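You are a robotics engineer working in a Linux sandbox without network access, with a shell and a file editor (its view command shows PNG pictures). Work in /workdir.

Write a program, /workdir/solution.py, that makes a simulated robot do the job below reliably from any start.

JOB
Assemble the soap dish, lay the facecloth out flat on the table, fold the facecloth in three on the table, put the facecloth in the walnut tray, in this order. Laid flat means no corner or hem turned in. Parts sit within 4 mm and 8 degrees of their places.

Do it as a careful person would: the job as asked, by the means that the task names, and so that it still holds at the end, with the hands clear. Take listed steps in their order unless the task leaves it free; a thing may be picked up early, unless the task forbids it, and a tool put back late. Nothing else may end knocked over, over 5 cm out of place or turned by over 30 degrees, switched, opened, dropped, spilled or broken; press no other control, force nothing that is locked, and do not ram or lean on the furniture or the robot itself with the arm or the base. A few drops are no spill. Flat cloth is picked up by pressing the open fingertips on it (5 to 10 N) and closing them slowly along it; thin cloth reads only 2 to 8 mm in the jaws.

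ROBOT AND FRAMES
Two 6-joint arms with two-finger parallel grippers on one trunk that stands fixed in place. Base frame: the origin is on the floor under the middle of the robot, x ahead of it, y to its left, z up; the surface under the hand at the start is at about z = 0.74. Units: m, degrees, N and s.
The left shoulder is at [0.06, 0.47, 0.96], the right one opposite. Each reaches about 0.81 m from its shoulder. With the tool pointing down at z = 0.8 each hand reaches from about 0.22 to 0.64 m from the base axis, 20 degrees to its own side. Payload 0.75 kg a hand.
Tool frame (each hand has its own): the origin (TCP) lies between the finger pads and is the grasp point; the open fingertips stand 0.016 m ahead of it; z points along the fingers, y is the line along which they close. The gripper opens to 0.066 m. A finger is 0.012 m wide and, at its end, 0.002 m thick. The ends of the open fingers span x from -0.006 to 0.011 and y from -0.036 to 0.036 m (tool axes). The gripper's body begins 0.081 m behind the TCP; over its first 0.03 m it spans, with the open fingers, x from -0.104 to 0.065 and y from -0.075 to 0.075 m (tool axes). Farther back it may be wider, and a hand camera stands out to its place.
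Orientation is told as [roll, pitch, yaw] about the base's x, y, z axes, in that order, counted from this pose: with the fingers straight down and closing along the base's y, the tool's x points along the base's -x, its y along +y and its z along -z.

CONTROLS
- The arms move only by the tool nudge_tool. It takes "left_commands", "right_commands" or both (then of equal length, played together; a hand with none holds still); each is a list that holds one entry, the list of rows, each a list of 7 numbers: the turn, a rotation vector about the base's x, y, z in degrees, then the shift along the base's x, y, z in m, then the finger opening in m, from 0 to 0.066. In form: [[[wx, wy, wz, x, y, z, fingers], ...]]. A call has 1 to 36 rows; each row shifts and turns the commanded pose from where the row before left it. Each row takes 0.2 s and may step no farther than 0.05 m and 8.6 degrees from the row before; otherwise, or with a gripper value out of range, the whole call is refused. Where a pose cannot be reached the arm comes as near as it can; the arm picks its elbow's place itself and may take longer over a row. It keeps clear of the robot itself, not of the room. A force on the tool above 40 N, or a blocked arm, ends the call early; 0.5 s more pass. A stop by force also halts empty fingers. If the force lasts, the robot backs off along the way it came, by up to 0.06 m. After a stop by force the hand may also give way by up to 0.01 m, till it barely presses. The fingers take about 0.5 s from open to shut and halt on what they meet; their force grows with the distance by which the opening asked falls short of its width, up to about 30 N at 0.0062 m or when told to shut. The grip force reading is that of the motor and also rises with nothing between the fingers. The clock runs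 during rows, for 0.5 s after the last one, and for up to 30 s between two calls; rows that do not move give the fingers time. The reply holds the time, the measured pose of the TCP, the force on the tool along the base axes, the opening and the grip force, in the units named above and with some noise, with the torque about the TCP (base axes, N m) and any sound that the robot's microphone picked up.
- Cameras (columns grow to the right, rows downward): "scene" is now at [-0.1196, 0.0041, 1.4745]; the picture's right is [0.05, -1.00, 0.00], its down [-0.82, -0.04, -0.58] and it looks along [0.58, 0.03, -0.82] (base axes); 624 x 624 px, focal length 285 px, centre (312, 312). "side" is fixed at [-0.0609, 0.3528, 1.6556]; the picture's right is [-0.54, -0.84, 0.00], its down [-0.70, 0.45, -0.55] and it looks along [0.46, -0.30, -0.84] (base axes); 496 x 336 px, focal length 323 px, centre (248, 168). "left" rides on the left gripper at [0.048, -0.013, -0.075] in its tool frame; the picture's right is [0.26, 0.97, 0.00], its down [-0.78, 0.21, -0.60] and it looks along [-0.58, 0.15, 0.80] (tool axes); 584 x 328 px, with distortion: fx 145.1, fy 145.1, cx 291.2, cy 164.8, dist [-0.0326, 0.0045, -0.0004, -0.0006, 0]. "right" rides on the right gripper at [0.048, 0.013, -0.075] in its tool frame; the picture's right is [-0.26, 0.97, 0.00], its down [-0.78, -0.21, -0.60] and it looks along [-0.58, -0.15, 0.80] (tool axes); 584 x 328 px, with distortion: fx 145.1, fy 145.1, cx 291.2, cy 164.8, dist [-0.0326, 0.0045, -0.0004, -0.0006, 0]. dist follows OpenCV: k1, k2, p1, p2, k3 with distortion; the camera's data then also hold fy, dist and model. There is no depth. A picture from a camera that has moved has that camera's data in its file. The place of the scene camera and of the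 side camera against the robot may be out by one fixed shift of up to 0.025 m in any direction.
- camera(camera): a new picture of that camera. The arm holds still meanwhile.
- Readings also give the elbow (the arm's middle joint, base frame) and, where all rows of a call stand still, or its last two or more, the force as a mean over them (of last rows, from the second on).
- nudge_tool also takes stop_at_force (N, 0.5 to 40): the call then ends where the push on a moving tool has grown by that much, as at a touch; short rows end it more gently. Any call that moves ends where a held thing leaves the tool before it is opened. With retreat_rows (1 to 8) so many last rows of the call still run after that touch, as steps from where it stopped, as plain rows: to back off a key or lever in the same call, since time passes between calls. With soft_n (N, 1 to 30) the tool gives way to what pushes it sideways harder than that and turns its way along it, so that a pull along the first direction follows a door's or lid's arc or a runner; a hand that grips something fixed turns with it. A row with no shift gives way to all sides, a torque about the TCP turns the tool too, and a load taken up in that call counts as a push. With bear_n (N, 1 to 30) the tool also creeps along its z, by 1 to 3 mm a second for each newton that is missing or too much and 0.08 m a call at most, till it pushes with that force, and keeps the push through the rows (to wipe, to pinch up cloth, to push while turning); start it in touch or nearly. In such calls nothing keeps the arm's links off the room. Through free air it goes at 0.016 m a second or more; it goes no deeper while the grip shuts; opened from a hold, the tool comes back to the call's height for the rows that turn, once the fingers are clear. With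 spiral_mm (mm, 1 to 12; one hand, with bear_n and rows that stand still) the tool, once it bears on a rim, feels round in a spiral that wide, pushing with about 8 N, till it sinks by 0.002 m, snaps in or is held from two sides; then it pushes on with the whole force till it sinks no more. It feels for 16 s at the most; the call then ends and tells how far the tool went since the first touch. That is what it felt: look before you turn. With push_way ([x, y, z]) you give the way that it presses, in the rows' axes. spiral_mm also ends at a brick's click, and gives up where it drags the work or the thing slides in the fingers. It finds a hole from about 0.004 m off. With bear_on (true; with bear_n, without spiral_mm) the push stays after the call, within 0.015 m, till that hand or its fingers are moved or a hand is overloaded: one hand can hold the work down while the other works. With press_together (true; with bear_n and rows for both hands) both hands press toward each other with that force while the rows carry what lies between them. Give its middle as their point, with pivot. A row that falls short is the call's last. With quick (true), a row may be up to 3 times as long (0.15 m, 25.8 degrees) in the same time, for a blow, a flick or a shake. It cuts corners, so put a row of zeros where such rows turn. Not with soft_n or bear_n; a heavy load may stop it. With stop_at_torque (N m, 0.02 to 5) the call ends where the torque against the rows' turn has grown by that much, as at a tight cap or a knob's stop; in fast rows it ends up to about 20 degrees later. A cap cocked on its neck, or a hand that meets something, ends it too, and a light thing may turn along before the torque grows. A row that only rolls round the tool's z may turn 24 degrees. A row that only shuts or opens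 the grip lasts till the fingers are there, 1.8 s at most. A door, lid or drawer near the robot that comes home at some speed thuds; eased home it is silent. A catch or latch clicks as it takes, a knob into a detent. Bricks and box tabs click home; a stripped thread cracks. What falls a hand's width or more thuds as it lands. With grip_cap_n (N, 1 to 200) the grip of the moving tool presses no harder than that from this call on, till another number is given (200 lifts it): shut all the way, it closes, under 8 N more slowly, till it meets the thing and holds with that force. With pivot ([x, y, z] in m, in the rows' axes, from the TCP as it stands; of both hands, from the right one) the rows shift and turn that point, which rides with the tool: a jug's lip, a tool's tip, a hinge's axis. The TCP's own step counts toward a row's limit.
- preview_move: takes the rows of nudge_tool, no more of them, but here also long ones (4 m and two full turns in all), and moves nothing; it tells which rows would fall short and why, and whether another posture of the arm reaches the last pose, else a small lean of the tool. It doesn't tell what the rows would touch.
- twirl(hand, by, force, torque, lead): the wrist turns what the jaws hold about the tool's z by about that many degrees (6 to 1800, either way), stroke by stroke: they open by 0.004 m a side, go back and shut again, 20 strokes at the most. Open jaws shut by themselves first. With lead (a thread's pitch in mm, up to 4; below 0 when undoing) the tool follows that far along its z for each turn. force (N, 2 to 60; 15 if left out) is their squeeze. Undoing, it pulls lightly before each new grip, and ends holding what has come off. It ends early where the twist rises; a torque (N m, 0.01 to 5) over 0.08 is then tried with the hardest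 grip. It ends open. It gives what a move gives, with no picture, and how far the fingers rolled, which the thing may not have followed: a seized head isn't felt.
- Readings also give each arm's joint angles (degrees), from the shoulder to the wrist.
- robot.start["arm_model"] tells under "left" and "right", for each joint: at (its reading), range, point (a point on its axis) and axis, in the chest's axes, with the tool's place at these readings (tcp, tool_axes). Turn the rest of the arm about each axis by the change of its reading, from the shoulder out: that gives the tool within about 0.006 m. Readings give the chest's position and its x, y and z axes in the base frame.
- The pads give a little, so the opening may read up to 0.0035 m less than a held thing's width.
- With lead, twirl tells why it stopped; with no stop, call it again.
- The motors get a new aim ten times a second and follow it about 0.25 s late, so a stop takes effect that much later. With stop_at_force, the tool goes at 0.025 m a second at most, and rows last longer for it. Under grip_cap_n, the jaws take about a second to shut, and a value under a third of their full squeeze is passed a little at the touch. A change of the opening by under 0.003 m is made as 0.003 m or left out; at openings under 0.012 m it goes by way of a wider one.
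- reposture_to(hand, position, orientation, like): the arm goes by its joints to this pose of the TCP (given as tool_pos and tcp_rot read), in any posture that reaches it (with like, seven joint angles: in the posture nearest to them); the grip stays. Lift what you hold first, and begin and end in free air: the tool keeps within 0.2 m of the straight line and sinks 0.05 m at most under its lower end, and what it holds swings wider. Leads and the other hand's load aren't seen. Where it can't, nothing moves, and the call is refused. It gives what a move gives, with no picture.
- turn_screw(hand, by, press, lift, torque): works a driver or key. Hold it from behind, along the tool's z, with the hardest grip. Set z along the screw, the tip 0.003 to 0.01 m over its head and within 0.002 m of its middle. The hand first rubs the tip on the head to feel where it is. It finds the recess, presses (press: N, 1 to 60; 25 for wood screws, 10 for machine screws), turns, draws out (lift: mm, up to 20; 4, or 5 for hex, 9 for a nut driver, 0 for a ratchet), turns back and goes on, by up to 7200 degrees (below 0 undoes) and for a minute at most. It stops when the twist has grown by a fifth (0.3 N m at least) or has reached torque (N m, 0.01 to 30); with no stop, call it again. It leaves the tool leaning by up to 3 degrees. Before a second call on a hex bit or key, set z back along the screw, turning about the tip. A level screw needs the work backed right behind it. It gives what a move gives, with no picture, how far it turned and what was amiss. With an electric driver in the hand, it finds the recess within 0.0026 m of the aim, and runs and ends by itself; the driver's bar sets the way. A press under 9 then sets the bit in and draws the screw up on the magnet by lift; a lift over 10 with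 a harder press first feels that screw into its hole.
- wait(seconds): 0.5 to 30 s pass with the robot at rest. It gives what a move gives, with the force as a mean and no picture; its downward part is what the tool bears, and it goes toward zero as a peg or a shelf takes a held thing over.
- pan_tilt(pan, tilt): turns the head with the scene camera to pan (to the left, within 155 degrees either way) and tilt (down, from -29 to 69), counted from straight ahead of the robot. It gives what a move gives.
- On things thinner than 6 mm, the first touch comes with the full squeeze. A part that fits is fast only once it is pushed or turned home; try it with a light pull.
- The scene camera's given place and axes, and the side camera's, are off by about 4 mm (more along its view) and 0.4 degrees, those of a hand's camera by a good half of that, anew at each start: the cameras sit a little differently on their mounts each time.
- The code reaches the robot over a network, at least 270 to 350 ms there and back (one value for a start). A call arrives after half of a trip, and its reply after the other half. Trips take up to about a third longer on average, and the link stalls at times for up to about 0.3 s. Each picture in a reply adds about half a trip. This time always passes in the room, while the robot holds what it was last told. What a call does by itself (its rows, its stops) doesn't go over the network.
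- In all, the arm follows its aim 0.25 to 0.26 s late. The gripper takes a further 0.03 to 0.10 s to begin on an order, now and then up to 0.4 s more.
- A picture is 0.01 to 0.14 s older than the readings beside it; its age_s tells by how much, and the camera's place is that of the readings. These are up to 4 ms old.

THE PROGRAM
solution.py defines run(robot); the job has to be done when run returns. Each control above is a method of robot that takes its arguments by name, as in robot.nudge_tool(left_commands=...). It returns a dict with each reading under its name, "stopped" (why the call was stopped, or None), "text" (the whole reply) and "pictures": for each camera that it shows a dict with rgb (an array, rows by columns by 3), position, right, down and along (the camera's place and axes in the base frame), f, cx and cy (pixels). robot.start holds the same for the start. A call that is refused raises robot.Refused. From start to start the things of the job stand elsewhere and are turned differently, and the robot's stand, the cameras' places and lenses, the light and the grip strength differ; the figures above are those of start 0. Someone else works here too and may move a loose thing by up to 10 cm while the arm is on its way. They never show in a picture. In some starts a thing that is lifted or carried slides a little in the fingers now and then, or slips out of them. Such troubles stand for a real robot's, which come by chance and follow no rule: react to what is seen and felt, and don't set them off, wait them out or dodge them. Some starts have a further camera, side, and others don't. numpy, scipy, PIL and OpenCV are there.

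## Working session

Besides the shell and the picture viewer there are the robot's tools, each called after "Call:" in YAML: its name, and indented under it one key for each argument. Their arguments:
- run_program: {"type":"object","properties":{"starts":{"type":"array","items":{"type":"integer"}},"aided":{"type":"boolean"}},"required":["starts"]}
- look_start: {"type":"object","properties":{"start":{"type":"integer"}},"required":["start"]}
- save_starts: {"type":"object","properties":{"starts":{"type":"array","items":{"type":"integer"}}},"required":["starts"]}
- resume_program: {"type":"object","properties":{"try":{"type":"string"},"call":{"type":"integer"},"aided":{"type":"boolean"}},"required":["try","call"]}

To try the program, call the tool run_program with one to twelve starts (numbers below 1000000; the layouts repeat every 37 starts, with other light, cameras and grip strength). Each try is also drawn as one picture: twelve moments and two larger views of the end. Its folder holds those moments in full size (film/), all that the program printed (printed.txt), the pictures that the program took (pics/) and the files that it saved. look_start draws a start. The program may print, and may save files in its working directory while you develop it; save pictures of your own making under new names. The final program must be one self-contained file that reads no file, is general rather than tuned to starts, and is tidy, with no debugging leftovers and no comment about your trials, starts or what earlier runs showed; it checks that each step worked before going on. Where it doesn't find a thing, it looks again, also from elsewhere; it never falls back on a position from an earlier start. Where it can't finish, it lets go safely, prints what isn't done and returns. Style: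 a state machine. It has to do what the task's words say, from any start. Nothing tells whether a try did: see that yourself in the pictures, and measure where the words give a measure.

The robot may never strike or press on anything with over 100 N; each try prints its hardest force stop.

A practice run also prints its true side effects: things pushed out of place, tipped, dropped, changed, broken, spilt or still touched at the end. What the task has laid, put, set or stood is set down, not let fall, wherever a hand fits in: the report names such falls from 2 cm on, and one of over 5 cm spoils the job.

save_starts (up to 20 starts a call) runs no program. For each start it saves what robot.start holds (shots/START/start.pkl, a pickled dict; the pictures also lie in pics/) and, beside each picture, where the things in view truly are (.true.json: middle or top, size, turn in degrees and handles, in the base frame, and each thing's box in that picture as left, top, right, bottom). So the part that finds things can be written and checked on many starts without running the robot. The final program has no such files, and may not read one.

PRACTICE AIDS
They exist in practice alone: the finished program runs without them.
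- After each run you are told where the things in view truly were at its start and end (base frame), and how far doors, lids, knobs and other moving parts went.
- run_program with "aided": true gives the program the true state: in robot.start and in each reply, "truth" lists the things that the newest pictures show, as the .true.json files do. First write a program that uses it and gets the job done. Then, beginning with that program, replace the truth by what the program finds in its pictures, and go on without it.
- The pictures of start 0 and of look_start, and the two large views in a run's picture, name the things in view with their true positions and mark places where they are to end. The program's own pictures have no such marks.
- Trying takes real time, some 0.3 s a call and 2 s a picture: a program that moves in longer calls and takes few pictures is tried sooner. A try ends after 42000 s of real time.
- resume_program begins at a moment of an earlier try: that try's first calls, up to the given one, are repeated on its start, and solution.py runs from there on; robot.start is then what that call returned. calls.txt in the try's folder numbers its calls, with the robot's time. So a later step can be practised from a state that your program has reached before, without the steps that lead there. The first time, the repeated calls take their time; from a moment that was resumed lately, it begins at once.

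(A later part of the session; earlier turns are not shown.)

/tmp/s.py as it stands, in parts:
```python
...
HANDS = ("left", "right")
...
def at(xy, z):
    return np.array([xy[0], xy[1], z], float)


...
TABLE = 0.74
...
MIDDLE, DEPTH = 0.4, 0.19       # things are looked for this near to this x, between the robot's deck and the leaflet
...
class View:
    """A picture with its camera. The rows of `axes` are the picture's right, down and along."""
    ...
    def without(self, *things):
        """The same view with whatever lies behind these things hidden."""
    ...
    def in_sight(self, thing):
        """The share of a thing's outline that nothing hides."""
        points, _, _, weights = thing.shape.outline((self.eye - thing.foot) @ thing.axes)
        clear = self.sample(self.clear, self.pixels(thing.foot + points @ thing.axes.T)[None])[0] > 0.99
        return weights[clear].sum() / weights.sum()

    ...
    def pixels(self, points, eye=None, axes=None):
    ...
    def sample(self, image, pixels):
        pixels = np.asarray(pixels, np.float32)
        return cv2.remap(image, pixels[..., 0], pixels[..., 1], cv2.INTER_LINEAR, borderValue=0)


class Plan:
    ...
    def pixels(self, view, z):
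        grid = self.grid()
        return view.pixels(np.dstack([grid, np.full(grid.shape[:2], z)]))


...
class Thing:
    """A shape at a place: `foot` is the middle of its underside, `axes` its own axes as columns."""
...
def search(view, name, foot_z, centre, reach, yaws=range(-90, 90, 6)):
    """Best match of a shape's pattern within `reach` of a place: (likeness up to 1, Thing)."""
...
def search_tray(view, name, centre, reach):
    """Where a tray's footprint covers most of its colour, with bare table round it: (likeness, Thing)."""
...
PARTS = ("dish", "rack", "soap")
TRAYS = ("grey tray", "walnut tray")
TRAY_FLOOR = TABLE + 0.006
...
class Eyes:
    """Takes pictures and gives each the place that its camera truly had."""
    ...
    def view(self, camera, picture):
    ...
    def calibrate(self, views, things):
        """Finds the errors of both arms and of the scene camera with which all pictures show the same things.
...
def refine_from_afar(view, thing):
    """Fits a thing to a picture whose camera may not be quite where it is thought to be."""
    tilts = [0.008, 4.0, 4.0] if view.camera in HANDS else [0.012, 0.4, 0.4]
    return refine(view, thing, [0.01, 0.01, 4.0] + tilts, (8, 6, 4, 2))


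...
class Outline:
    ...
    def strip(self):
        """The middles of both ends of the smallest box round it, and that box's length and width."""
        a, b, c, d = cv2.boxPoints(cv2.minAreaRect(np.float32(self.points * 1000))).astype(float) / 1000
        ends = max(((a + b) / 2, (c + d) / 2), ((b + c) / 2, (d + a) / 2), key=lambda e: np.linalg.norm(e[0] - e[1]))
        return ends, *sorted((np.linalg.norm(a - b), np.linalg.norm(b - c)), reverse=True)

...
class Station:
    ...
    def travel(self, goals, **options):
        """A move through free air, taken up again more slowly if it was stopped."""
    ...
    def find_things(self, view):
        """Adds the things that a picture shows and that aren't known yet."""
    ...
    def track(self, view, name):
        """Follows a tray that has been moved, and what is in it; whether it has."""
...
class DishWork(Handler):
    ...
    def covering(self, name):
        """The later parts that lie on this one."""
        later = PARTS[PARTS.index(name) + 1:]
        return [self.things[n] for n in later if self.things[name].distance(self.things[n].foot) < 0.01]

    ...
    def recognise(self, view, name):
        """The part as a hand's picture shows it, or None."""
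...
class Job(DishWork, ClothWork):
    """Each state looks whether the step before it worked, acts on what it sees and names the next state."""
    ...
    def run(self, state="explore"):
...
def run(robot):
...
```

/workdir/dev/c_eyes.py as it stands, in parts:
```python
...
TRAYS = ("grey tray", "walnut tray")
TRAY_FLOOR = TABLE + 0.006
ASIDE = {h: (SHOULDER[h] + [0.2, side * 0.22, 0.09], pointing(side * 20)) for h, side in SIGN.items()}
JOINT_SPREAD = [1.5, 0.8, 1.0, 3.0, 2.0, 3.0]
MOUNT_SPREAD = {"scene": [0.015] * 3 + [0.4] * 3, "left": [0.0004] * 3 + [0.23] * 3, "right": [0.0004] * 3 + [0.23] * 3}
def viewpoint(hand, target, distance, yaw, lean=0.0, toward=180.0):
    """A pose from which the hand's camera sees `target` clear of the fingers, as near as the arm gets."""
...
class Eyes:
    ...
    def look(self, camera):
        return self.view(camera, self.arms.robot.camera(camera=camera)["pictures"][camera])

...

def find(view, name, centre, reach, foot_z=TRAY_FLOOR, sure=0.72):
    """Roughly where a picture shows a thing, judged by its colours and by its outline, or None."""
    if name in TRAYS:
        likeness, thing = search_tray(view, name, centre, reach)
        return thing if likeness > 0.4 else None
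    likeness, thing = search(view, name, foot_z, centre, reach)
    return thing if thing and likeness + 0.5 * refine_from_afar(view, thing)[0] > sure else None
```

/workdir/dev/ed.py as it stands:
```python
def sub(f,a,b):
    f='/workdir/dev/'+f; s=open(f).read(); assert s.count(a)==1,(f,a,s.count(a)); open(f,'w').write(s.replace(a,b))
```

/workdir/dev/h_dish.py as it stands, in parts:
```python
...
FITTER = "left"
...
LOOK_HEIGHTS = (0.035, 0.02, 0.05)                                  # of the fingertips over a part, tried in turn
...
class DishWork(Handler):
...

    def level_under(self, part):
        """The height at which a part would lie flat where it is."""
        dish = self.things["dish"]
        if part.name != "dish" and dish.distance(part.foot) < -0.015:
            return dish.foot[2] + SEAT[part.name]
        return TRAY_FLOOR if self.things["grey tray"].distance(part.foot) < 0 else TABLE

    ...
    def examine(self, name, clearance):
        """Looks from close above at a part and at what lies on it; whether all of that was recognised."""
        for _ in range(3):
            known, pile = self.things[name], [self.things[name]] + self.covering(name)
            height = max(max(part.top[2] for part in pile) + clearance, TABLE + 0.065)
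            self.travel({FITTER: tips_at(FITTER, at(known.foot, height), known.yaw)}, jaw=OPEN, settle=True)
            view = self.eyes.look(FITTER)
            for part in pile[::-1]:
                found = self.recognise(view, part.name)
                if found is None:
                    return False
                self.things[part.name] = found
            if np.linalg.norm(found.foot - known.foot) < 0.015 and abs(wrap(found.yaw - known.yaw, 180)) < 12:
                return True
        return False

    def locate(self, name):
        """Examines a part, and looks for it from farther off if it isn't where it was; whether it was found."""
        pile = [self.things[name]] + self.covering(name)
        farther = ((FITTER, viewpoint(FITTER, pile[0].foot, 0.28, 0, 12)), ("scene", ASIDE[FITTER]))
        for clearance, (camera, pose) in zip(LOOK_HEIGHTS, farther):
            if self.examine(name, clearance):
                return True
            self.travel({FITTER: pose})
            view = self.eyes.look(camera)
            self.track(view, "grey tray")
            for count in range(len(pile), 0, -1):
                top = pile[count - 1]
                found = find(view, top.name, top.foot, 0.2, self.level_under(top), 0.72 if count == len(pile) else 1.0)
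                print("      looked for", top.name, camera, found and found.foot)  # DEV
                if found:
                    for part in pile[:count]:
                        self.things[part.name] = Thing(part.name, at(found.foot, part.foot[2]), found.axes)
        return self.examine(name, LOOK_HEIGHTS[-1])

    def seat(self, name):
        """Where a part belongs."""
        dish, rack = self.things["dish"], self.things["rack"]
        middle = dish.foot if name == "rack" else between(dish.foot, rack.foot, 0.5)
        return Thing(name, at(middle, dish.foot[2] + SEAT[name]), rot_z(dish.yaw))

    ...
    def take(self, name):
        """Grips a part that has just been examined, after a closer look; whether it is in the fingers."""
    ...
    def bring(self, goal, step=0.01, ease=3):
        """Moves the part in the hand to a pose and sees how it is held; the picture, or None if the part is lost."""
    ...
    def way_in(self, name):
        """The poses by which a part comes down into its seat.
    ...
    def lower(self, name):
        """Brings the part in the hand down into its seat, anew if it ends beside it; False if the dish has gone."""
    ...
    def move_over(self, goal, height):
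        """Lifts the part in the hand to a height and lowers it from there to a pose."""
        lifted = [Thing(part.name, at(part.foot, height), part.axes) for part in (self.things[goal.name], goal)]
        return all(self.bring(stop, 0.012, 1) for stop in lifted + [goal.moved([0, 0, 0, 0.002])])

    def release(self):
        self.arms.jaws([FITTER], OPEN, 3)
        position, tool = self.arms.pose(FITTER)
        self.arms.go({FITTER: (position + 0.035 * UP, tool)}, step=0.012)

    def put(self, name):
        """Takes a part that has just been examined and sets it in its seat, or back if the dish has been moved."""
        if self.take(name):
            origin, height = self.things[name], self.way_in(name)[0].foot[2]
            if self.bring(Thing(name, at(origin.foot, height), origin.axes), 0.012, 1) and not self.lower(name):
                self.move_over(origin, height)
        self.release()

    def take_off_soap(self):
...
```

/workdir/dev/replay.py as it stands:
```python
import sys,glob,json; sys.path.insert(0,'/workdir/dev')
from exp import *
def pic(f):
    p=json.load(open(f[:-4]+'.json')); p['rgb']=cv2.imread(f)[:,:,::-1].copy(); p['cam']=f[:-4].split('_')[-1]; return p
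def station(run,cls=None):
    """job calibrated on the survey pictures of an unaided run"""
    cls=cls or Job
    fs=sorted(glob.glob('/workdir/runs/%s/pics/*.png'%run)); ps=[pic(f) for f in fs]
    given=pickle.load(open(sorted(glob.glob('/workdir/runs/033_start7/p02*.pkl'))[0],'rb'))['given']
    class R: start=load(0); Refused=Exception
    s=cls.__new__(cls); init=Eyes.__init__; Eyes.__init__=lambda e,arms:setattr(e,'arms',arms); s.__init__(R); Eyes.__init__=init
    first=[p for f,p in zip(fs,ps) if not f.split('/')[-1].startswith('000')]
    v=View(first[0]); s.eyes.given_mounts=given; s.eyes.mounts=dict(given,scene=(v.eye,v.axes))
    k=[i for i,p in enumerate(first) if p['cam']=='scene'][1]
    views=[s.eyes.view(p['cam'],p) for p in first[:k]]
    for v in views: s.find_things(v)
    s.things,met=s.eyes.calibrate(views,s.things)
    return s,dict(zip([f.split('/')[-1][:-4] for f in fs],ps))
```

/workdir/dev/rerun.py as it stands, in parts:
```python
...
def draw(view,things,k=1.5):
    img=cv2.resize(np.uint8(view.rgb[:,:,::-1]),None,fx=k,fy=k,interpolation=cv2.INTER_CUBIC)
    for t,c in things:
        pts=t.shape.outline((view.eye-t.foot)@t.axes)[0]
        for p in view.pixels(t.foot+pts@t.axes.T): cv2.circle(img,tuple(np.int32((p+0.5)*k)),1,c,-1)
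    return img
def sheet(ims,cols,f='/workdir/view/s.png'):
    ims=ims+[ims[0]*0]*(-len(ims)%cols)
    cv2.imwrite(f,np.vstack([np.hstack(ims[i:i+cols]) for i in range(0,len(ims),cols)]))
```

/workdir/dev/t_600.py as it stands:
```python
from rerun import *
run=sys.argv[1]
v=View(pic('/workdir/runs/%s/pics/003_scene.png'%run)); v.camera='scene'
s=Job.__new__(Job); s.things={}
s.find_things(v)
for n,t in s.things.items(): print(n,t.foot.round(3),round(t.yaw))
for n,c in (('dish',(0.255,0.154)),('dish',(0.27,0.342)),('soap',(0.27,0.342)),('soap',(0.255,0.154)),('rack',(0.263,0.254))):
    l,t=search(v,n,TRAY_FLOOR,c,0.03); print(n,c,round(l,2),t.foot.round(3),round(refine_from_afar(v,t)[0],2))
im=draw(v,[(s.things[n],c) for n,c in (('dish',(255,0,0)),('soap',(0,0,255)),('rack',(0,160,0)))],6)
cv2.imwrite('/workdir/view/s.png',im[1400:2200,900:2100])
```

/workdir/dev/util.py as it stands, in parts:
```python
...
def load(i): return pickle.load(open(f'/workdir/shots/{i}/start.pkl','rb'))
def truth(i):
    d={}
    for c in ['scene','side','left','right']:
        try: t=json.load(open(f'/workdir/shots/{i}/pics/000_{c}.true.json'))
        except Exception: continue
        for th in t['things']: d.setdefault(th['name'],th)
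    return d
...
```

View /workdir/view/s.png

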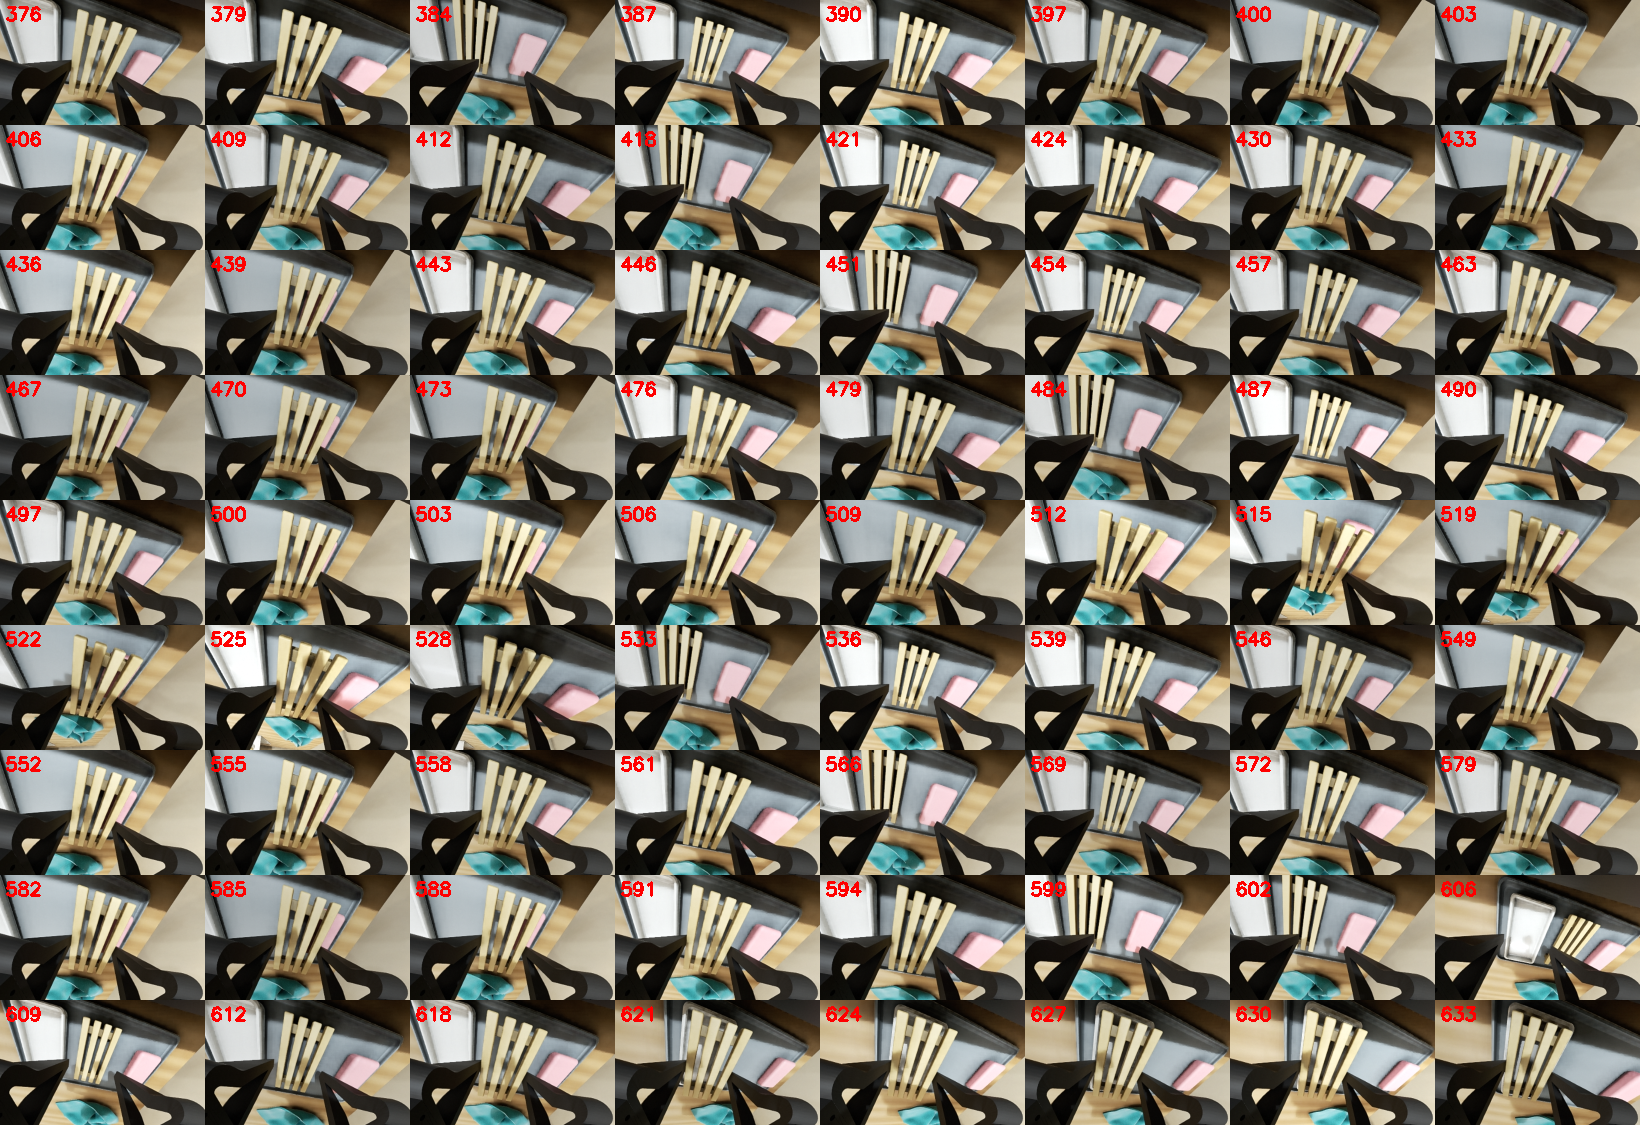

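```bash
cd /workdir/dev && cat util.py | head -30; cat exp.py | head -60; ls -d ../runs/0[5-7]*_start* | wc -l; ls -d ../runs/* | sed 's/.*runs.//; s/_start.*//' | uniq -c | tail -22 | tr '\n' ';'; cat t_cache.py | head -40
```

```text
import pickle, json, cv2, numpy as np
def load(i): return pickle.load(open(f'/workdir/shots/{i}/start.pkl','rb'))
def truth(i):
    d={}
    for c in ['scene','side','left','right']:
        try: t=json.load(open(f'/workdir/shots/{i}/pics/000_{c}.true.json'))
        except Exception: continue
        for th in t['things']: d.setdefault(th['name'],th)
    return d
def project(p,P):
    P=np.asarray(P,float); d=P-np.asarray(p['position'])
    z=d@np.asarray(p['along']); x=d@np.asarray(p['right'])/z; y=d@np.asarray(p['down'])/z
    if 'dist' in p:
        k1,k2,p1,p2,k3=p['dist']; r2=x*x+y*y; g=1+k1*r2+k2*r2*r2+k3*r2**3
        x,y=x*g+2*p1*x*y+p2*(r2+2*x*x), y*g+p1*(r2+2*y*y)+2*p2*x*y
    return np.stack([p['f']*x+p['cx'],p.get('fy',p['f'])*y+p['cy']],-1)
def ortho(p,x0,x1,y0,y1,z,res):
    xs=np.arange(x1,x0,-res); ys=np.arange(y1,y0,-res)
    X,Y=np.meshgrid(xs,ys,indexing='ij')
    uv=project(p,np.stack([X,Y,np.full_like(X,z)],-1)).astype(np.float32)
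    return cv2.remap(p['rgb'],uv[...,0]-0.5,uv[...,1]-0.5,cv2.INTER_CUBIC)
import sys,os,time; sys.path.insert(0,'/workdir/dev')
from i_job import *
from dbg import *
from util import load
def start_no(): return int(os.getcwd().split('start')[-1].split('_')[0])
def begin(robot,cls=Station,fresh=False):
    """station with calibration, from the cache where there is one"""
    d=Dbg(robot); n=start_no(); f='/workdir/cal/%d.pkl'%n
    if os.path.exists(f) and not fresh:
        c=pickle.load(open(f,'rb'))
        real=d.start
        d.start=dict(real); d.start['pictures']=c['pictures']
        s=cls(d); s.arms.offsets=c['offsets']; s.arms.friction=c['friction']; s.eyes.mounts=c['mounts']; s.eyes.given_mounts=c['given']; s.things=c['things']
    else:
        s=cls(d); print('survey',Station.survey(s) or Station.survey(s),list(s.things))
        pickle.dump(dict(pictures={k:robot.start['pictures'][k] for k in MOUNT_SPREAD},offsets=s.arms.offsets,friction=s.arms.friction,mounts=s.eyes.mounts,given=s.eyes.given_mounts,things=s.things),open(f,'wb'))
    d.extra=lambda:dict(mounts=s.eyes.mounts,given=s.eyes.given_mounts,offsets=s.arms.offsets,things=dict(s.things))
    return d,s
def view_of(p):
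    """calibrated view from a saved picture"""
    class A: offsets=p['offsets']
    e=Eyes.__new__(Eyes); e.arms=A; e.mounts=p['mounts']; e.given_mounts=p['given']
    return e.view(p['cam'],p)
import contextlib, traceback
SUMMARY=[]
def note(*a):
    print(*a); SUMMARY.append(' '.join(map(str,a)))
def quiet(f):
    def run(robot):
        with open('log.txt','w') as fh, contextlib.redirect_stdout(fh):
            try: f(robot)
            except Exception: note(traceback.format_exc()[-900:])
        print(*SUMMARY,sep='\n')
    return run

NAMES=dict(dish='china soap dish',rack='bamboo soap rack',soap='pink rose soap')
class DevJob(Job):
    def run(self,state='explore'):
        d=self.arms.robot
        while state!='finished':
            self.visits[state]+=1
            if self.visits[state]>self.MOST_VISITS[state]: raise GiveUp(state)
            d.tag=state; self.info=''; print('==',state,'pic',d.n,'call',d.calls,'t',self.arms.reply['t'])
            n=d.n; self.acts=''; nxt=getattr(self,state)()
            note('%s p%d c%d %s%s'%(state,n,d.calls,self.info,self.acts)); state=nxt
    def look_at_cloth(self,z=CLOTH_TOP):
        o=super().look_at_cloth(z); d=self.arms.robot; c=d.truth.get('facecloth',{})
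        if o is not None:
            r=o.rectangle(0); _,l,w=o.strip()
            self.info='open %s a%.2f '%(c.get('lies_open'),o.area/.0896)+(str((sides(r)*1000).round().astype(int))+' d%.1f'%max(t.doubt() for t in r) if r and o.area>.04 else 'box %.3f %.3f fill %.2f'%(l,w,o.area/l/w))
            if d.tag=='check': self.info+=' in %.3f'%self.things['walnut tray'].distance(o.points).max()
            print('  ',self.info,c.get('own_corners'))
        return o
    def spread(self,p): self.acts+=' spread'; return super().spread(p)
    def drag(self,h,*a): self.acts+=' drag '+h; return super().drag(h,*a)
    def hang_out(self,h): self.acts+=' hang '+h; return super().hang_out(h)
    def grab(self,o): self.acts+=' grab'; return super().grab(o)
    def put(self,n): self.acts+=' put '+n; return super().put(n)
    def take_off_soap(self): self.acts+=' soap off'; return super().take_off_soap()
    def pinch(self,t):
103
      1 050;      1 051;      1 052;      1 053;      1 054;      1 055;      1 056;      1 057;      1 058;      1 059;     12 060;     12 061;     12 062;      2 063;     12 064;     12 065;      1 067;      1 068;      1 069;     12 070;      4 071;     12 072;from rerun import *
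import multiprocessing as mp, io, contextlib
cv2.setNumThreads(1)
def one(run):
    rec=[]
    def keep(s,kind,name,res):
        rec.append(dict(kind=kind,name=name,run=run,key=s.key,things={n:(t.foot,t.axes) for n,t in s.things.items()},mounts=s.eyes.mounts,given=s.eyes.given_mounts,offsets=s.arms.offsets,res=res))
    class J(Job):
        def recognise(s,view,name):
            t=super().recognise(view,name); keep(s,'rec',name,t and (t.foot,t.axes)); return t
        def dish_stays(s,view,name):
            r=super().dish_stays(view,name); keep(s,'stay',name,r); return r
        def bring(s,goal,*a):
            v=super().bring(goal,*a); keep(s,'bring',goal.name,None); return v
    with contextlib.redirect_stdout(io.StringIO()):
        try:
            s=rig(run,J)
            for i in range(18):
                if s.assemble()!='assemble': break
        except Out as e: pass
    return rec
if __name__=='__main__':
    runs=[d.split('/')[-1] for d in sorted(glob.glob('/workdir/runs/06[01245]_*'))]
    with mp.Pool(2) as p: R=sum(p.map(one,runs,1),[])
    pickle.dump(R,open('/workdir/dev/asm_cache.pkl','wb'))
```

```bash
cd /workdir/dev && cat > t_vote.py <<'E'
from rerun import *
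from util import truth
import multiprocessing as mp
cv2.setNumThreads(1)
given=pickle.load(open(sorted(glob.glob('/workdir/runs/033_start7/p02*.pkl'))[0],'rb'))['given']
def views_of(run):
    fs=[f for f in sorted(glob.glob('/workdir/runs/%s/pics/*.png'%run)) if not f.split('/')[-1].startswith('000')][:14]
    ps=[pic(f) for f in fs]; k=[i for i,p in enumerate(ps) if p['cam']=='scene'][1]
    class A: offsets={h:np.zeros(6) for h in HANDS}
    e=Eyes.__new__(Eyes); e.arms=A; v=View(ps[0]); e.given_mounts=given; e.mounts=dict(given,scene=(v.eye,v.axes))
    return e,[e.view(p['cam'],p) for p in ps[:k+1]]
def colour(v,t):
    x,y=np.meshgrid(*[np.linspace(-0.3,0.3,7)*s for s in t.shape.size[:2]])
    px=v.pixels(t.foot+np.dstack([x,y,0*x+0.6*t.shape.size[2]])@t.axes.T)
    ok=v.sample(v.clear,px)>0.9
    return np.median(v.sample(v.shades,px)[ok],0)-v.wood if ok.any() else np.zeros(3)
def one(run):
    e,V=views_of(run); T=truth(int(run.split('start')[1])%37); out=[]
    centre=np.array(T['grey soap tray']['centre'])
    for i,v in ((0,V[0]),(1,V[-7]),(3,V[-5]),(6,V[-2])):
        for n in PARTS:
            c=np.array(T[NAMES[n]]['centre'])
            l,t=search(v,n,TRAY_FLOOR,c,0.05); q,tt,_=refine_from_afar(v,t)
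            m=Thing(n,t.foot,t.axes)
            l2,t2=search(v.without(m),n,TRAY_FLOOR,centre,0.25); q2=refine_from_afar(v.without(m),t2)[0]
            out.append((run,i,n,l,q,colour(v,t),t.foot,l2,q2,colour(v,t2),t2.foot))
    return out
if __name__=='__main__':
    runs=[d.split('/')[-1] for d in sorted(glob.glob('/workdir/runs/06[01245]_*')+glob.glob('/workdir/runs/07[02]_*'))]
    with mp.Pool(2) as p: O=sum(p.map(one,runs,1),[])
    pickle.dump(O,open('/tmp/vote.pkl','wb'))
E
time OMP_NUM_THREADS=1 timeout 570 python3 t_vote.py
```

```text
real	9m30.007s
user	18m46.847s
sys	0m0.544s
```

```bash
cd /workdir/dev && python3 - <<'E'
from t_vote import *
e,V=views_of('072_start600')
for v in (V[0],V[1]):
  for n in PARTS:
    for r in (0.08,0.15,0.28):
        t0=time.time(); search(v,n,TRAY_FLOOR,(0.27,0.25),r); print(n,r,round(time.time()-t0,2),end='; ')
  print()
E
(OMP_NUM_THREADS=1 nohup python3 t_vote.py > /tmp/vote.log 2>&1 &)
```

```text
dish 0.08 0.17; dish 0.15 0.31; dish 0.28 0.96; rack 0.08 0.23; rack 0.15 0.43; rack 0.28 1.37; soap 0.08 0.14; soap 0.15 0.28; soap 0.28 1.11; 
dish 0.08 0.17; dish 0.15 0.32; dish 0.28 0.99; rack 0.08 0.23; rack 0.15 0.44; rack 0.28 1.35; soap 0.08 0.15; soap 0.15 0.29; soap 0.28 1.12; 
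```

```bash
cd /workdir/dev && cat > t_600b.py <<'E'
from rerun import *
s,P=station('072_start600')
print({n:t.foot.round(3).tolist() for n,t in s.things.items()})
ims=[]
for key in ('023_left','027_left','066_left','069_left','098_left','101_left'):
    v=s.eyes.view('left',P[key]); print(key)
    for n in [t.name for t in s.covering('dish')[::-1]]+['dish']:
        r=s.recognise(v,n)
        if r: s.things[n]=r
    print('  in sight %.2f'%v.without(*s.covering('dish')).in_sight(s.things['dish']))
    ims.append(draw(v,[(s.things['soap'],(0,0,255)),(s.things['dish'],(255,0,0))],2)[:420,330:900])
sheet(ims,3)
E
OMP_NUM_THREADS=1 python3 t_600b.py
```

```text
{'soap': [0.275, 0.341, 0.746], 'dish': [0.283, 0.331, 0.746], 'rack': [0.268, 0.252, 0.746], 'grey tray': [0.267, 0.24, 0.74], 'walnut tray': [0.4, -0.382, 0.74]}
023_left
      soap [278.5 328.3 772. ] yaw -4.5 tilt 0.0 quality 0.54
      dish [282.5 321.4 746.5] yaw -4.5 tilt 0.0 quality 0.76
  in sight 0.62
027_left
      soap [276.  340.6 746.3] yaw -4.4 tilt 0.0 quality 1.00
      dish [281.4 322.3 746.8] yaw -4.4 tilt 0.1 quality 0.73
  in sight 0.72
066_left
      soap [275.6 340.4 746.3] yaw -4.4 tilt 0.0 quality 1.00
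      dish [280.6 304.7 746.4] yaw -5.1 tilt 0.1 quality 0.76
  in sight 0.60
069_left
      soap [275.5 340.7 746.3] yaw -4.5 tilt 0.0 quality 0.96
      dish [279.9 305.2 746.8] yaw -4.8 tilt 0.1 quality 0.74
  in sight 0.60
098_left
      soap [275.5 341.3 746.2] yaw -4.1 tilt 0.0 quality 1.00
      dish [278.6 322.6 746. ] yaw -4.1 tilt 0.0 quality 0.65
  in sight 0.38
101_left
      soap [260.5 337.4 771.9] yaw 84.2 tilt 0.0 quality 0.39
      dish [278.1 328.7 746.1] yaw -0.4 tilt 0.0 quality 0.78
  in sight 0.34
```

View /workdir/view/s.png

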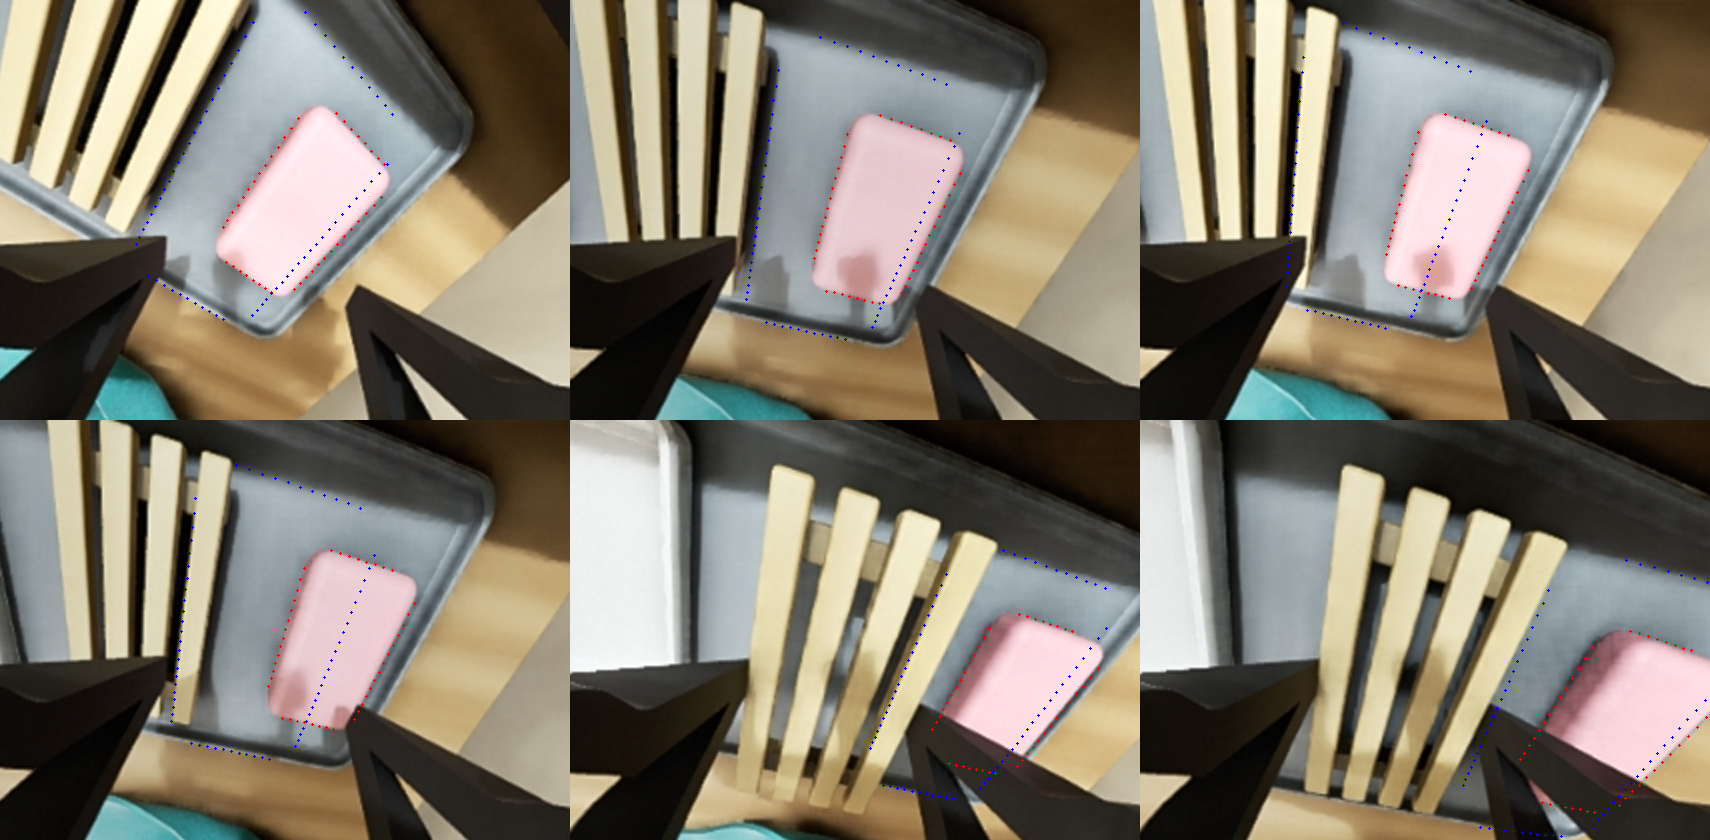

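```bash
cd /workdir/dev && while pgrep -f t_vote.py >/dev/null; do sleep 10; done; cat /tmp/vote.log; cat > t_vote2.py <<'E'
import pickle,numpy as np
O=pickle.load(open('/tmp/vote.pkl','rb'))
np.set_printoptions(precision=2,suppress=True,linewidth=200)
for n in ('dish','rack','soap'):
  for i in (0,1,3,6):
    X=[o for o in O if o[1]==i and o[2]==n]
    l,q,l2,q2=(np.array([o[k] for o in X]) for k in (3,4,7,8)); c,c2=(np.array([o[k] for o in X]) for k in (5,9))
    P=lambda a,p:np.percentile(a,p,axis=0)
    print(n,i,len(X),'true l',P(l,[0,5,50]),'q',P(q,[0,5,50]),'S',P(l+q/2,[0,5,50]),'| false l',P(l2,[50,95,100]),'q',P(q2,[50,95,100]),'S',P(l2+q2/2,[50,95,100]),'l2>l',(l2>l).sum(),'S2>S',(l2+q2/2>l+q/2).sum())
    if n=='dish': print('      colour true',P(c,2),P(c,98),'false',P(c2,2),P(c2,50),P(c2,98))
E
python3 t_vote2.py
```

```text
dish 0 84 true l [0.58 0.64 0.86] q [0.9  0.92 0.98] S [1.03 1.1  1.35] | false l [0.55 0.65 0.66] q [0.39 0.72 0.78] S [0.77 0.9  0.95] l2>l 1 S2>S 0
      colour true [ 0.21 -0.37 -0.65] [ 0.43 -0.18 -0.37] false [-0.13 -0.36 -0.65] [ 0.27 -0.25 -0.51] [0.4  0.11 0.11]
dish 1 84 true l [0.66 0.74 0.83] q [0.65 0.74 0.96] S [0.99 1.15 1.29] | false l [0.52 0.6  0.63] q [0.44 0.81 0.84] S [0.72 0.9  0.92] l2>l 0 S2>S 0
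      colour true [ 0.19 -0.37 -0.72] [ 0.48 -0.2  -0.43] false [-0.17 -0.38 -0.73] [ 0.26 -0.29 -0.62] [0.46 0.14 0.  ]
dish 3 84 true l [0.56 0.61 0.72] q [0.56 0.66 0.82] S [0.93 0.99 1.13] | false l [0.49 0.57 0.62] q [0.01 0.64 0.85] S [0.53 0.83 0.89] l2>l 0 S2>S 0
      colour true [ 0.13 -0.35 -0.67] [ 0.39 -0.15 -0.42] false [-0.25 -0.35 -0.68] [ 0.24 -0.25 -0.55] [0.38 0.   0.  ]
dish 6 84 true l [0.66 0.7  0.86] q [0.91 0.96 1.  ] S [1.16 1.2  1.35] | false l [0.57 0.62 0.63] q [0.45 0.61 0.68] S [0.8  0.89 0.91] l2>l 0 S2>S 0
      colour true [ 0.24 -0.36 -0.7 ] [ 0.46 -0.2  -0.44] false [-0.01 -0.36 -0.69] [ 0.29 -0.27 -0.59] [ 0.43 -0.03 -0.13]
rack 0 84 true l [0.39 0.48 0.61] q [0.72 0.92 0.99] S [0.84 0.93 1.1 ] | false l [0.36 0.41 0.43] q [0.28 0.43 0.46] S [0.5  0.59 0.62] l2>l 0 S2>S 0
rack 1 84 true l [0.49 0.55 0.74] q [0.78 0.97 1.  ] S [0.99 1.04 1.23] | false l [0.43 0.5  0.52] q [0.14 0.45 0.47] S [0.52 0.7  0.74] l2>l 0 S2>S 0
rack 3 84 true l [0.49 0.54 0.72] q [0.61 0.68 0.99] S [0.88 0.99 1.17] | false l [0.41 0.45 0.47] q [0.12 0.37 0.44] S [0.48 0.62 0.68] l2>l 0 S2>S 0
rack 6 84 true l [0.34 0.37 0.56] q [0.77 0.97 1.  ] S [0.75 0.86 1.06] | false l [0.42 0.48 0.53] q [0.2  0.44 0.57] S [0.53 0.67 0.75] l2>l 10 S2>S 0
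soap 0 84 true l [0.51 0.53 0.65] q [0.65 0.74 0.85] S [0.86 0.93 1.09] | false l [0.41 0.46 0.5 ] q [0.13 0.43 0.71] S [0.47 0.67 0.71] l2>l 0 S2>S 0
soap 1 84 true l [0.49 0.59 0.78] q [0.84 0.91 1.  ] S [0.99 1.06 1.28] | false l [0.39 0.43 0.45] q [0.09 0.55 0.74] S [0.44 0.65 0.7 ] l2>l 0 S2>S 0
soap 3 84 true l [0.31 0.45 0.61] q [0.2  0.54 0.92] S [0.41 0.76 1.04] | false l [0.37 0.42 0.44] q [0.05 0.52 1.01] S [0.41 0.66 0.86] l2>l 1 S2>S 1
soap 6 84 true l [0.41 0.45 0.59] q [0.25 0.63 0.97] S [0.57 0.85 1.06] | false l [0.41 0.44 0.47] q [0.1  0.54 0.74] S [0.46 0.7  0.74] l2>l 0 S2>S 0
```

```bash
cd /workdir/dev && python3 - <<'E'
from ed import sub
sub('c_eyes.py','''TRAY_FLOOR = TABLE + 0.006
''','''TRAY_FLOOR = TABLE + 0.006
LEAST_SCORE = {"dish": 0.92, "rack": 0.72, "soap": 0.72}    # any lit patch between shadows is somewhat like the dish
''')
sub('c_eyes.py','''def find(view, name, centre, reach, foot_z=TRAY_FLOOR, sure=0.72):
''','''def find(view, name, centre, reach, foot_z=TRAY_FLOOR, sure=False):
''')
sub('c_eyes.py','''    likeness, thing = search(view, name, foot_z, centre, reach)
    return thing if thing and likeness + 0.5 * refine_from_afar(view, thing)[0] > sure else None
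''','''    scores = {}
    for _ in range(3):
        likeness, thing = search(view.without(*scores), name, foot_z, centre, reach)
        if thing is None:
            break
        scores[thing] = likeness + 0.5 * refine_from_afar(view, thing)[0]
        if scores[thing] > 1:
            return thing
    best = max(scores, key=scores.get, default=None)
    return best if best and not sure and scores[best] > LEAST_SCORE[name] else None
''')
s=open('h_dish.py').read()
a=s.index('    def locate(self, name):'); b=s.index('    def seat(self, name):')
s=s[:a]+'''    def look_for(self, pile, camera):
        """Looks from afar for parts that lay on each other; those below are taken to be under the top one."""
        self.travel({FITTER: ASIDE[FITTER] if camera == "scene" else viewpoint(FITTER, pile[0].foot, 0.28, 0, 12)})
        view = self.eyes.look(camera)
        self.track(view, "grey tray")
        for count in range(len(pile), 0, -1):
            top = pile[count - 1]
            found = find(view, top.name, top.foot, 0.2, self.level_under(top), sure=count < len(pile))
            print("      looked for", top.name, camera, found and found.foot)  # DEV
            if found:
                for part in pile[:count]:
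                    self.things[part.name] = Thing(part.name, at(found.foot, part.foot[2]), found.axes)

    def locate(self, name):
        """Examines a part, and looks for it from farther off if it isn't where it was; whether it was found."""
        pile = self.pile(name)
        for clearance, camera in zip(LOOK_HEIGHTS, (FITTER, "scene")):
            if self.examine(name, clearance):
                return True
            self.look_for(pile, camera)
        return self.examine(name, LOOK_HEIGHTS[-1])

'''+s[b:]
open('h_dish.py','w').write(s)
sub('h_dish.py','''    def level_under(self, part):''','''    def pile(self, name):
        return [self.things[name]] + self.covering(name)

    def level_under(self, part):''')
sub('h_dish.py','''known, pile = self.things[name], [self.things[name]] + self.covering(name)''','''known, pile = self.things[name], self.pile(name)''')
sub('h_dish.py','''        if self.take(name):
            origin, height = self.things[name], self.way_in(name)[0].foot[2]
            if self.bring(Thing(name, at(origin.foot, height), origin.axes), 0.012, 1) and not self.lower(name):
                self.move_over(origin, height)
        self.release()
''','''        gone = False
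        if self.take(name):
            origin, height = self.things[name], self.way_in(name)[0].foot[2]
            gone = self.bring(Thing(name, at(origin.foot, height), origin.axes), 0.012, 1) and not self.lower(name)
            if gone:
                self.move_over(origin, height)
        self.release()
        if gone:
            self.look_for(self.pile("dish"), FITTER)
''')
E
grep -n "find(" [a-i]_*.py | grep -v "def find"; OMP_NUM_THREADS=1 python3 t_600.py 072_start600 | head -5
cat > t_vote3.py <<'E'
from t_vote import *
import io,contextlib
def one(run):
    e,V=views_of(run); T=truth(int(run.split('start')[1])%37); out=[]
    for g in (0.7,1.0,1.25):
        p=pic(sorted(glob.glob('/workdir/runs/%s/pics/00[1-9]_scene.png'%run))[0]); p['rgb']=np.clip(p['rgb']*g,0,255)
        v=View(p); v.camera='scene'; s=Job.__new__(Job); s.things={}; s.find_things(v)
        bad=[]
        for n,m in {**NAMES,'grey tray':'grey soap tray','walnut tray':'walnut tray'}.items():
            c=np.array(T[m].get('centre',T[m].get('top')))
            d=np.linalg.norm((s.things[n].foot-c)[:2]) if n in s.things else None
            if d is None or d>0.045: bad.append((n,d and round(float(d),3)))
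        print(run,g,bad,flush=True)
if __name__=='__main__':
    runs=[d.split('/')[-1] for d in sorted(glob.glob('/workdir/runs/06[01245]_*')+glob.glob('/workdir/runs/07[02]_*'))][::-1]
    with mp.Pool(2) as p: p.map(one,runs,1)
E
(OMP_NUM_THREADS=1 nohup python3 t_vote3.py > /tmp/vote3.log 2>&1 &) ; sleep 420; wc -l /tmp/vote3.log; grep -v '\[\]' /tmp/vote3.log
```

```text
c_eyes.py:86:                found = find(view, thing.name, thing.foot, 0.08)
e_base.py:33:                thing = find(view, name, *((near[0], 0.28) if near else ((MIDDLE, 0.0), 0.65)))
e_base.py:83:            before, after = (find(view, name, thing.foot, 0.12) for view in (scene, later))
h_dish.py:117:            found = find(view, top.name, top.foot, 0.2, self.level_under(top), sure=count < len(pile))
soap [0.269 0.321 0.746] -6
dish [0.274 0.136 0.746] -6
rack [0.27  0.239 0.746] -6
grey tray [0.269 0.226 0.74 ] -3
walnut tray [ 0.4  -0.4   0.74] -3
91 /tmp/vote3.log
072_start607 1.25 [('soap', 0.198)]
072_start603 1.25 [('rack', None)]
070_start420 1.25 [('walnut tray', 0.929)]
065_start420 1.25 [('walnut tray', 0.929)]
```

```bash
cd /workdir/dev && while pgrep -f t_vote3.py >/dev/null; do sleep 10; done; wc -l /tmp/vote3.log; grep -v '\[\]' /tmp/vote3.log
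```

```text
Still running in the background as job /tmp/bash_jobs.1000/b2e48e6df45a (pid 15685).
```

```bash
pgrep -af t_vote; wc -l /tmp/vote3.log; grep -v '\[\]' /tmp/vote3.log; cat /tmp/bash_jobs.1000/b2e48e6df45a/stdout /tmp/bash_jobs.1000/b2e48e6df45a/rc 2>/dev/null
```

```text
252 /tmp/vote3.log
072_start607 1.25 [('soap', 0.198)]
072_start603 1.25 [('rack', None)]
070_start420 1.25 [('walnut tray', 0.929)]
065_start420 1.25 [('walnut tray', 0.929)]
065_start413 1.25 [('soap', 0.198)]
064_start329 1.25 [('walnut tray', 0.925)]
064_start323 1.25 [('soap', None)]
062_start270 1.25 [('rack', None)]
062_start267 1.25 [('dish', None)]
062_start262 1.25 [('soap', None)]
060_start240 1.25 [('dish', None), ('rack', None), ('soap', 0.853), ('grey tray', None)]
060_start238 1.25 [('soap', None), ('walnut tray', 0.944)]
252 /tmp/vote3.log
072_start607 1.25 [('soap', 0.198)]
072_start603 1.25 [('rack', None)]
070_start420 1.25 [('walnut tray', 0.929)]
065_start420 1.25 [('walnut tray', 0.929)]
065_start413 1.25 [('soap', 0.198)]
064_start329 1.25 [('walnut tray', 0.925)]
064_start323 1.25 [('soap', None)]
062_start270 1.25 [('rack', None)]
062_start267 1.25 [('dish', None)]
062_start262 1.25 [('soap', None)]
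060_start240 1.25 [('dish', None), ('rack', None), ('soap', 0.853), ('grey tray', None)]
060_start238 1.25 [('soap', None), ('walnut tray', 0.944)]
0
```

```bash
cd /workdir/dev && cat > t_vote4.py <<'E'
from t_vote import *
def one(run):
    e,V=views_of(run); T=truth(int(run.split('start')[1])%37)
    s=Job.__new__(Job); s.things={}; s.find_things(V[-7]); first=list(s.things); w=search_tray(V[-7],'walnut tray',(MIDDLE,0),0.65)[0]; s.find_things(V[-6])
    bad=[]
    for n,m in {**NAMES,'grey tray':'grey soap tray','walnut tray':'walnut tray'}.items():
        c=np.array(T[m].get('centre',T[m].get('top')))
        d=np.linalg.norm((s.things[n].foot-c)[:2]) if n in s.things else None
        if d is None or d>0.06: bad.append((n,d and round(float(d),3)))
    s.find_things(V[0])
    views=[V[0]]+V[-7:-1]
    e.calibrate(views,s.things)
    tot={n:round(sum(x for i,m,x in e.shares if m==n[:4] and i>0),2) for n in s.things}
    print(run,len(first),round(w,2),bad,[tot[n] for n in PARTS+TRAYS],flush=True)
if __name__=='__main__':
    runs=[d.split('/')[-1] for d in sorted(glob.glob('/workdir/runs/06[01245]_*')+glob.glob('/workdir/runs/07[02]_*'))][::-1]
    with mp.Pool(2) as p: p.map(one,runs,1)
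E
OMP_NUM_THREADS=1 python3 t_vote4.py > /tmp/vote4.log 2>&1; wc -l /tmp/vote4.log
```

```text
84 /tmp/vote4.log
```

```bash
cd /workdir/dev && grep -v ' 4 [-0-9.]* \[\] ' /tmp/vote4.log | head -30; python3 - <<'E'
import numpy as np,re
L=open('/tmp/vote4.log').read().strip().split('\n')
A=np.array([eval(l[l.rindex('['):]) for l in L]); W=np.array([float(l.split()[2]) for l in L])
print(np.percentile(A,[0,2,10,50],axis=0).round(2)); print(np.percentile(W,[50,90,100]))
E
```

```text
072_start608 4 0.15 [('walnut tray', None)] [2.73, 2.77, 2.43, 2.47, 0.66]
072_start600 4 0.12 [('walnut tray', None)] [2.89, 2.91, 2.59, 2.5, 0.68]
064_start329 4 0.12 [('walnut tray', None)] [2.54, 2.67, 2.42, 2.36, 0.64]
061_start252 4 0.11 [('walnut tray', None)] [2.82, 2.99, 2.14, 2.44, 0.65]
060_start237 4 0.1 [('walnut tray', None)] [2.52, 2.64, 1.68, 1.64, 0.64]
[[2.22 2.37 0.84 1.59 0.63]
 [2.35 2.59 1.49 1.63 0.64]
 [2.45 2.72 1.93 2.06 0.66]
 [2.73 2.96 2.22 2.45 1.21]]
[0.115 0.14  0.16 ]
```

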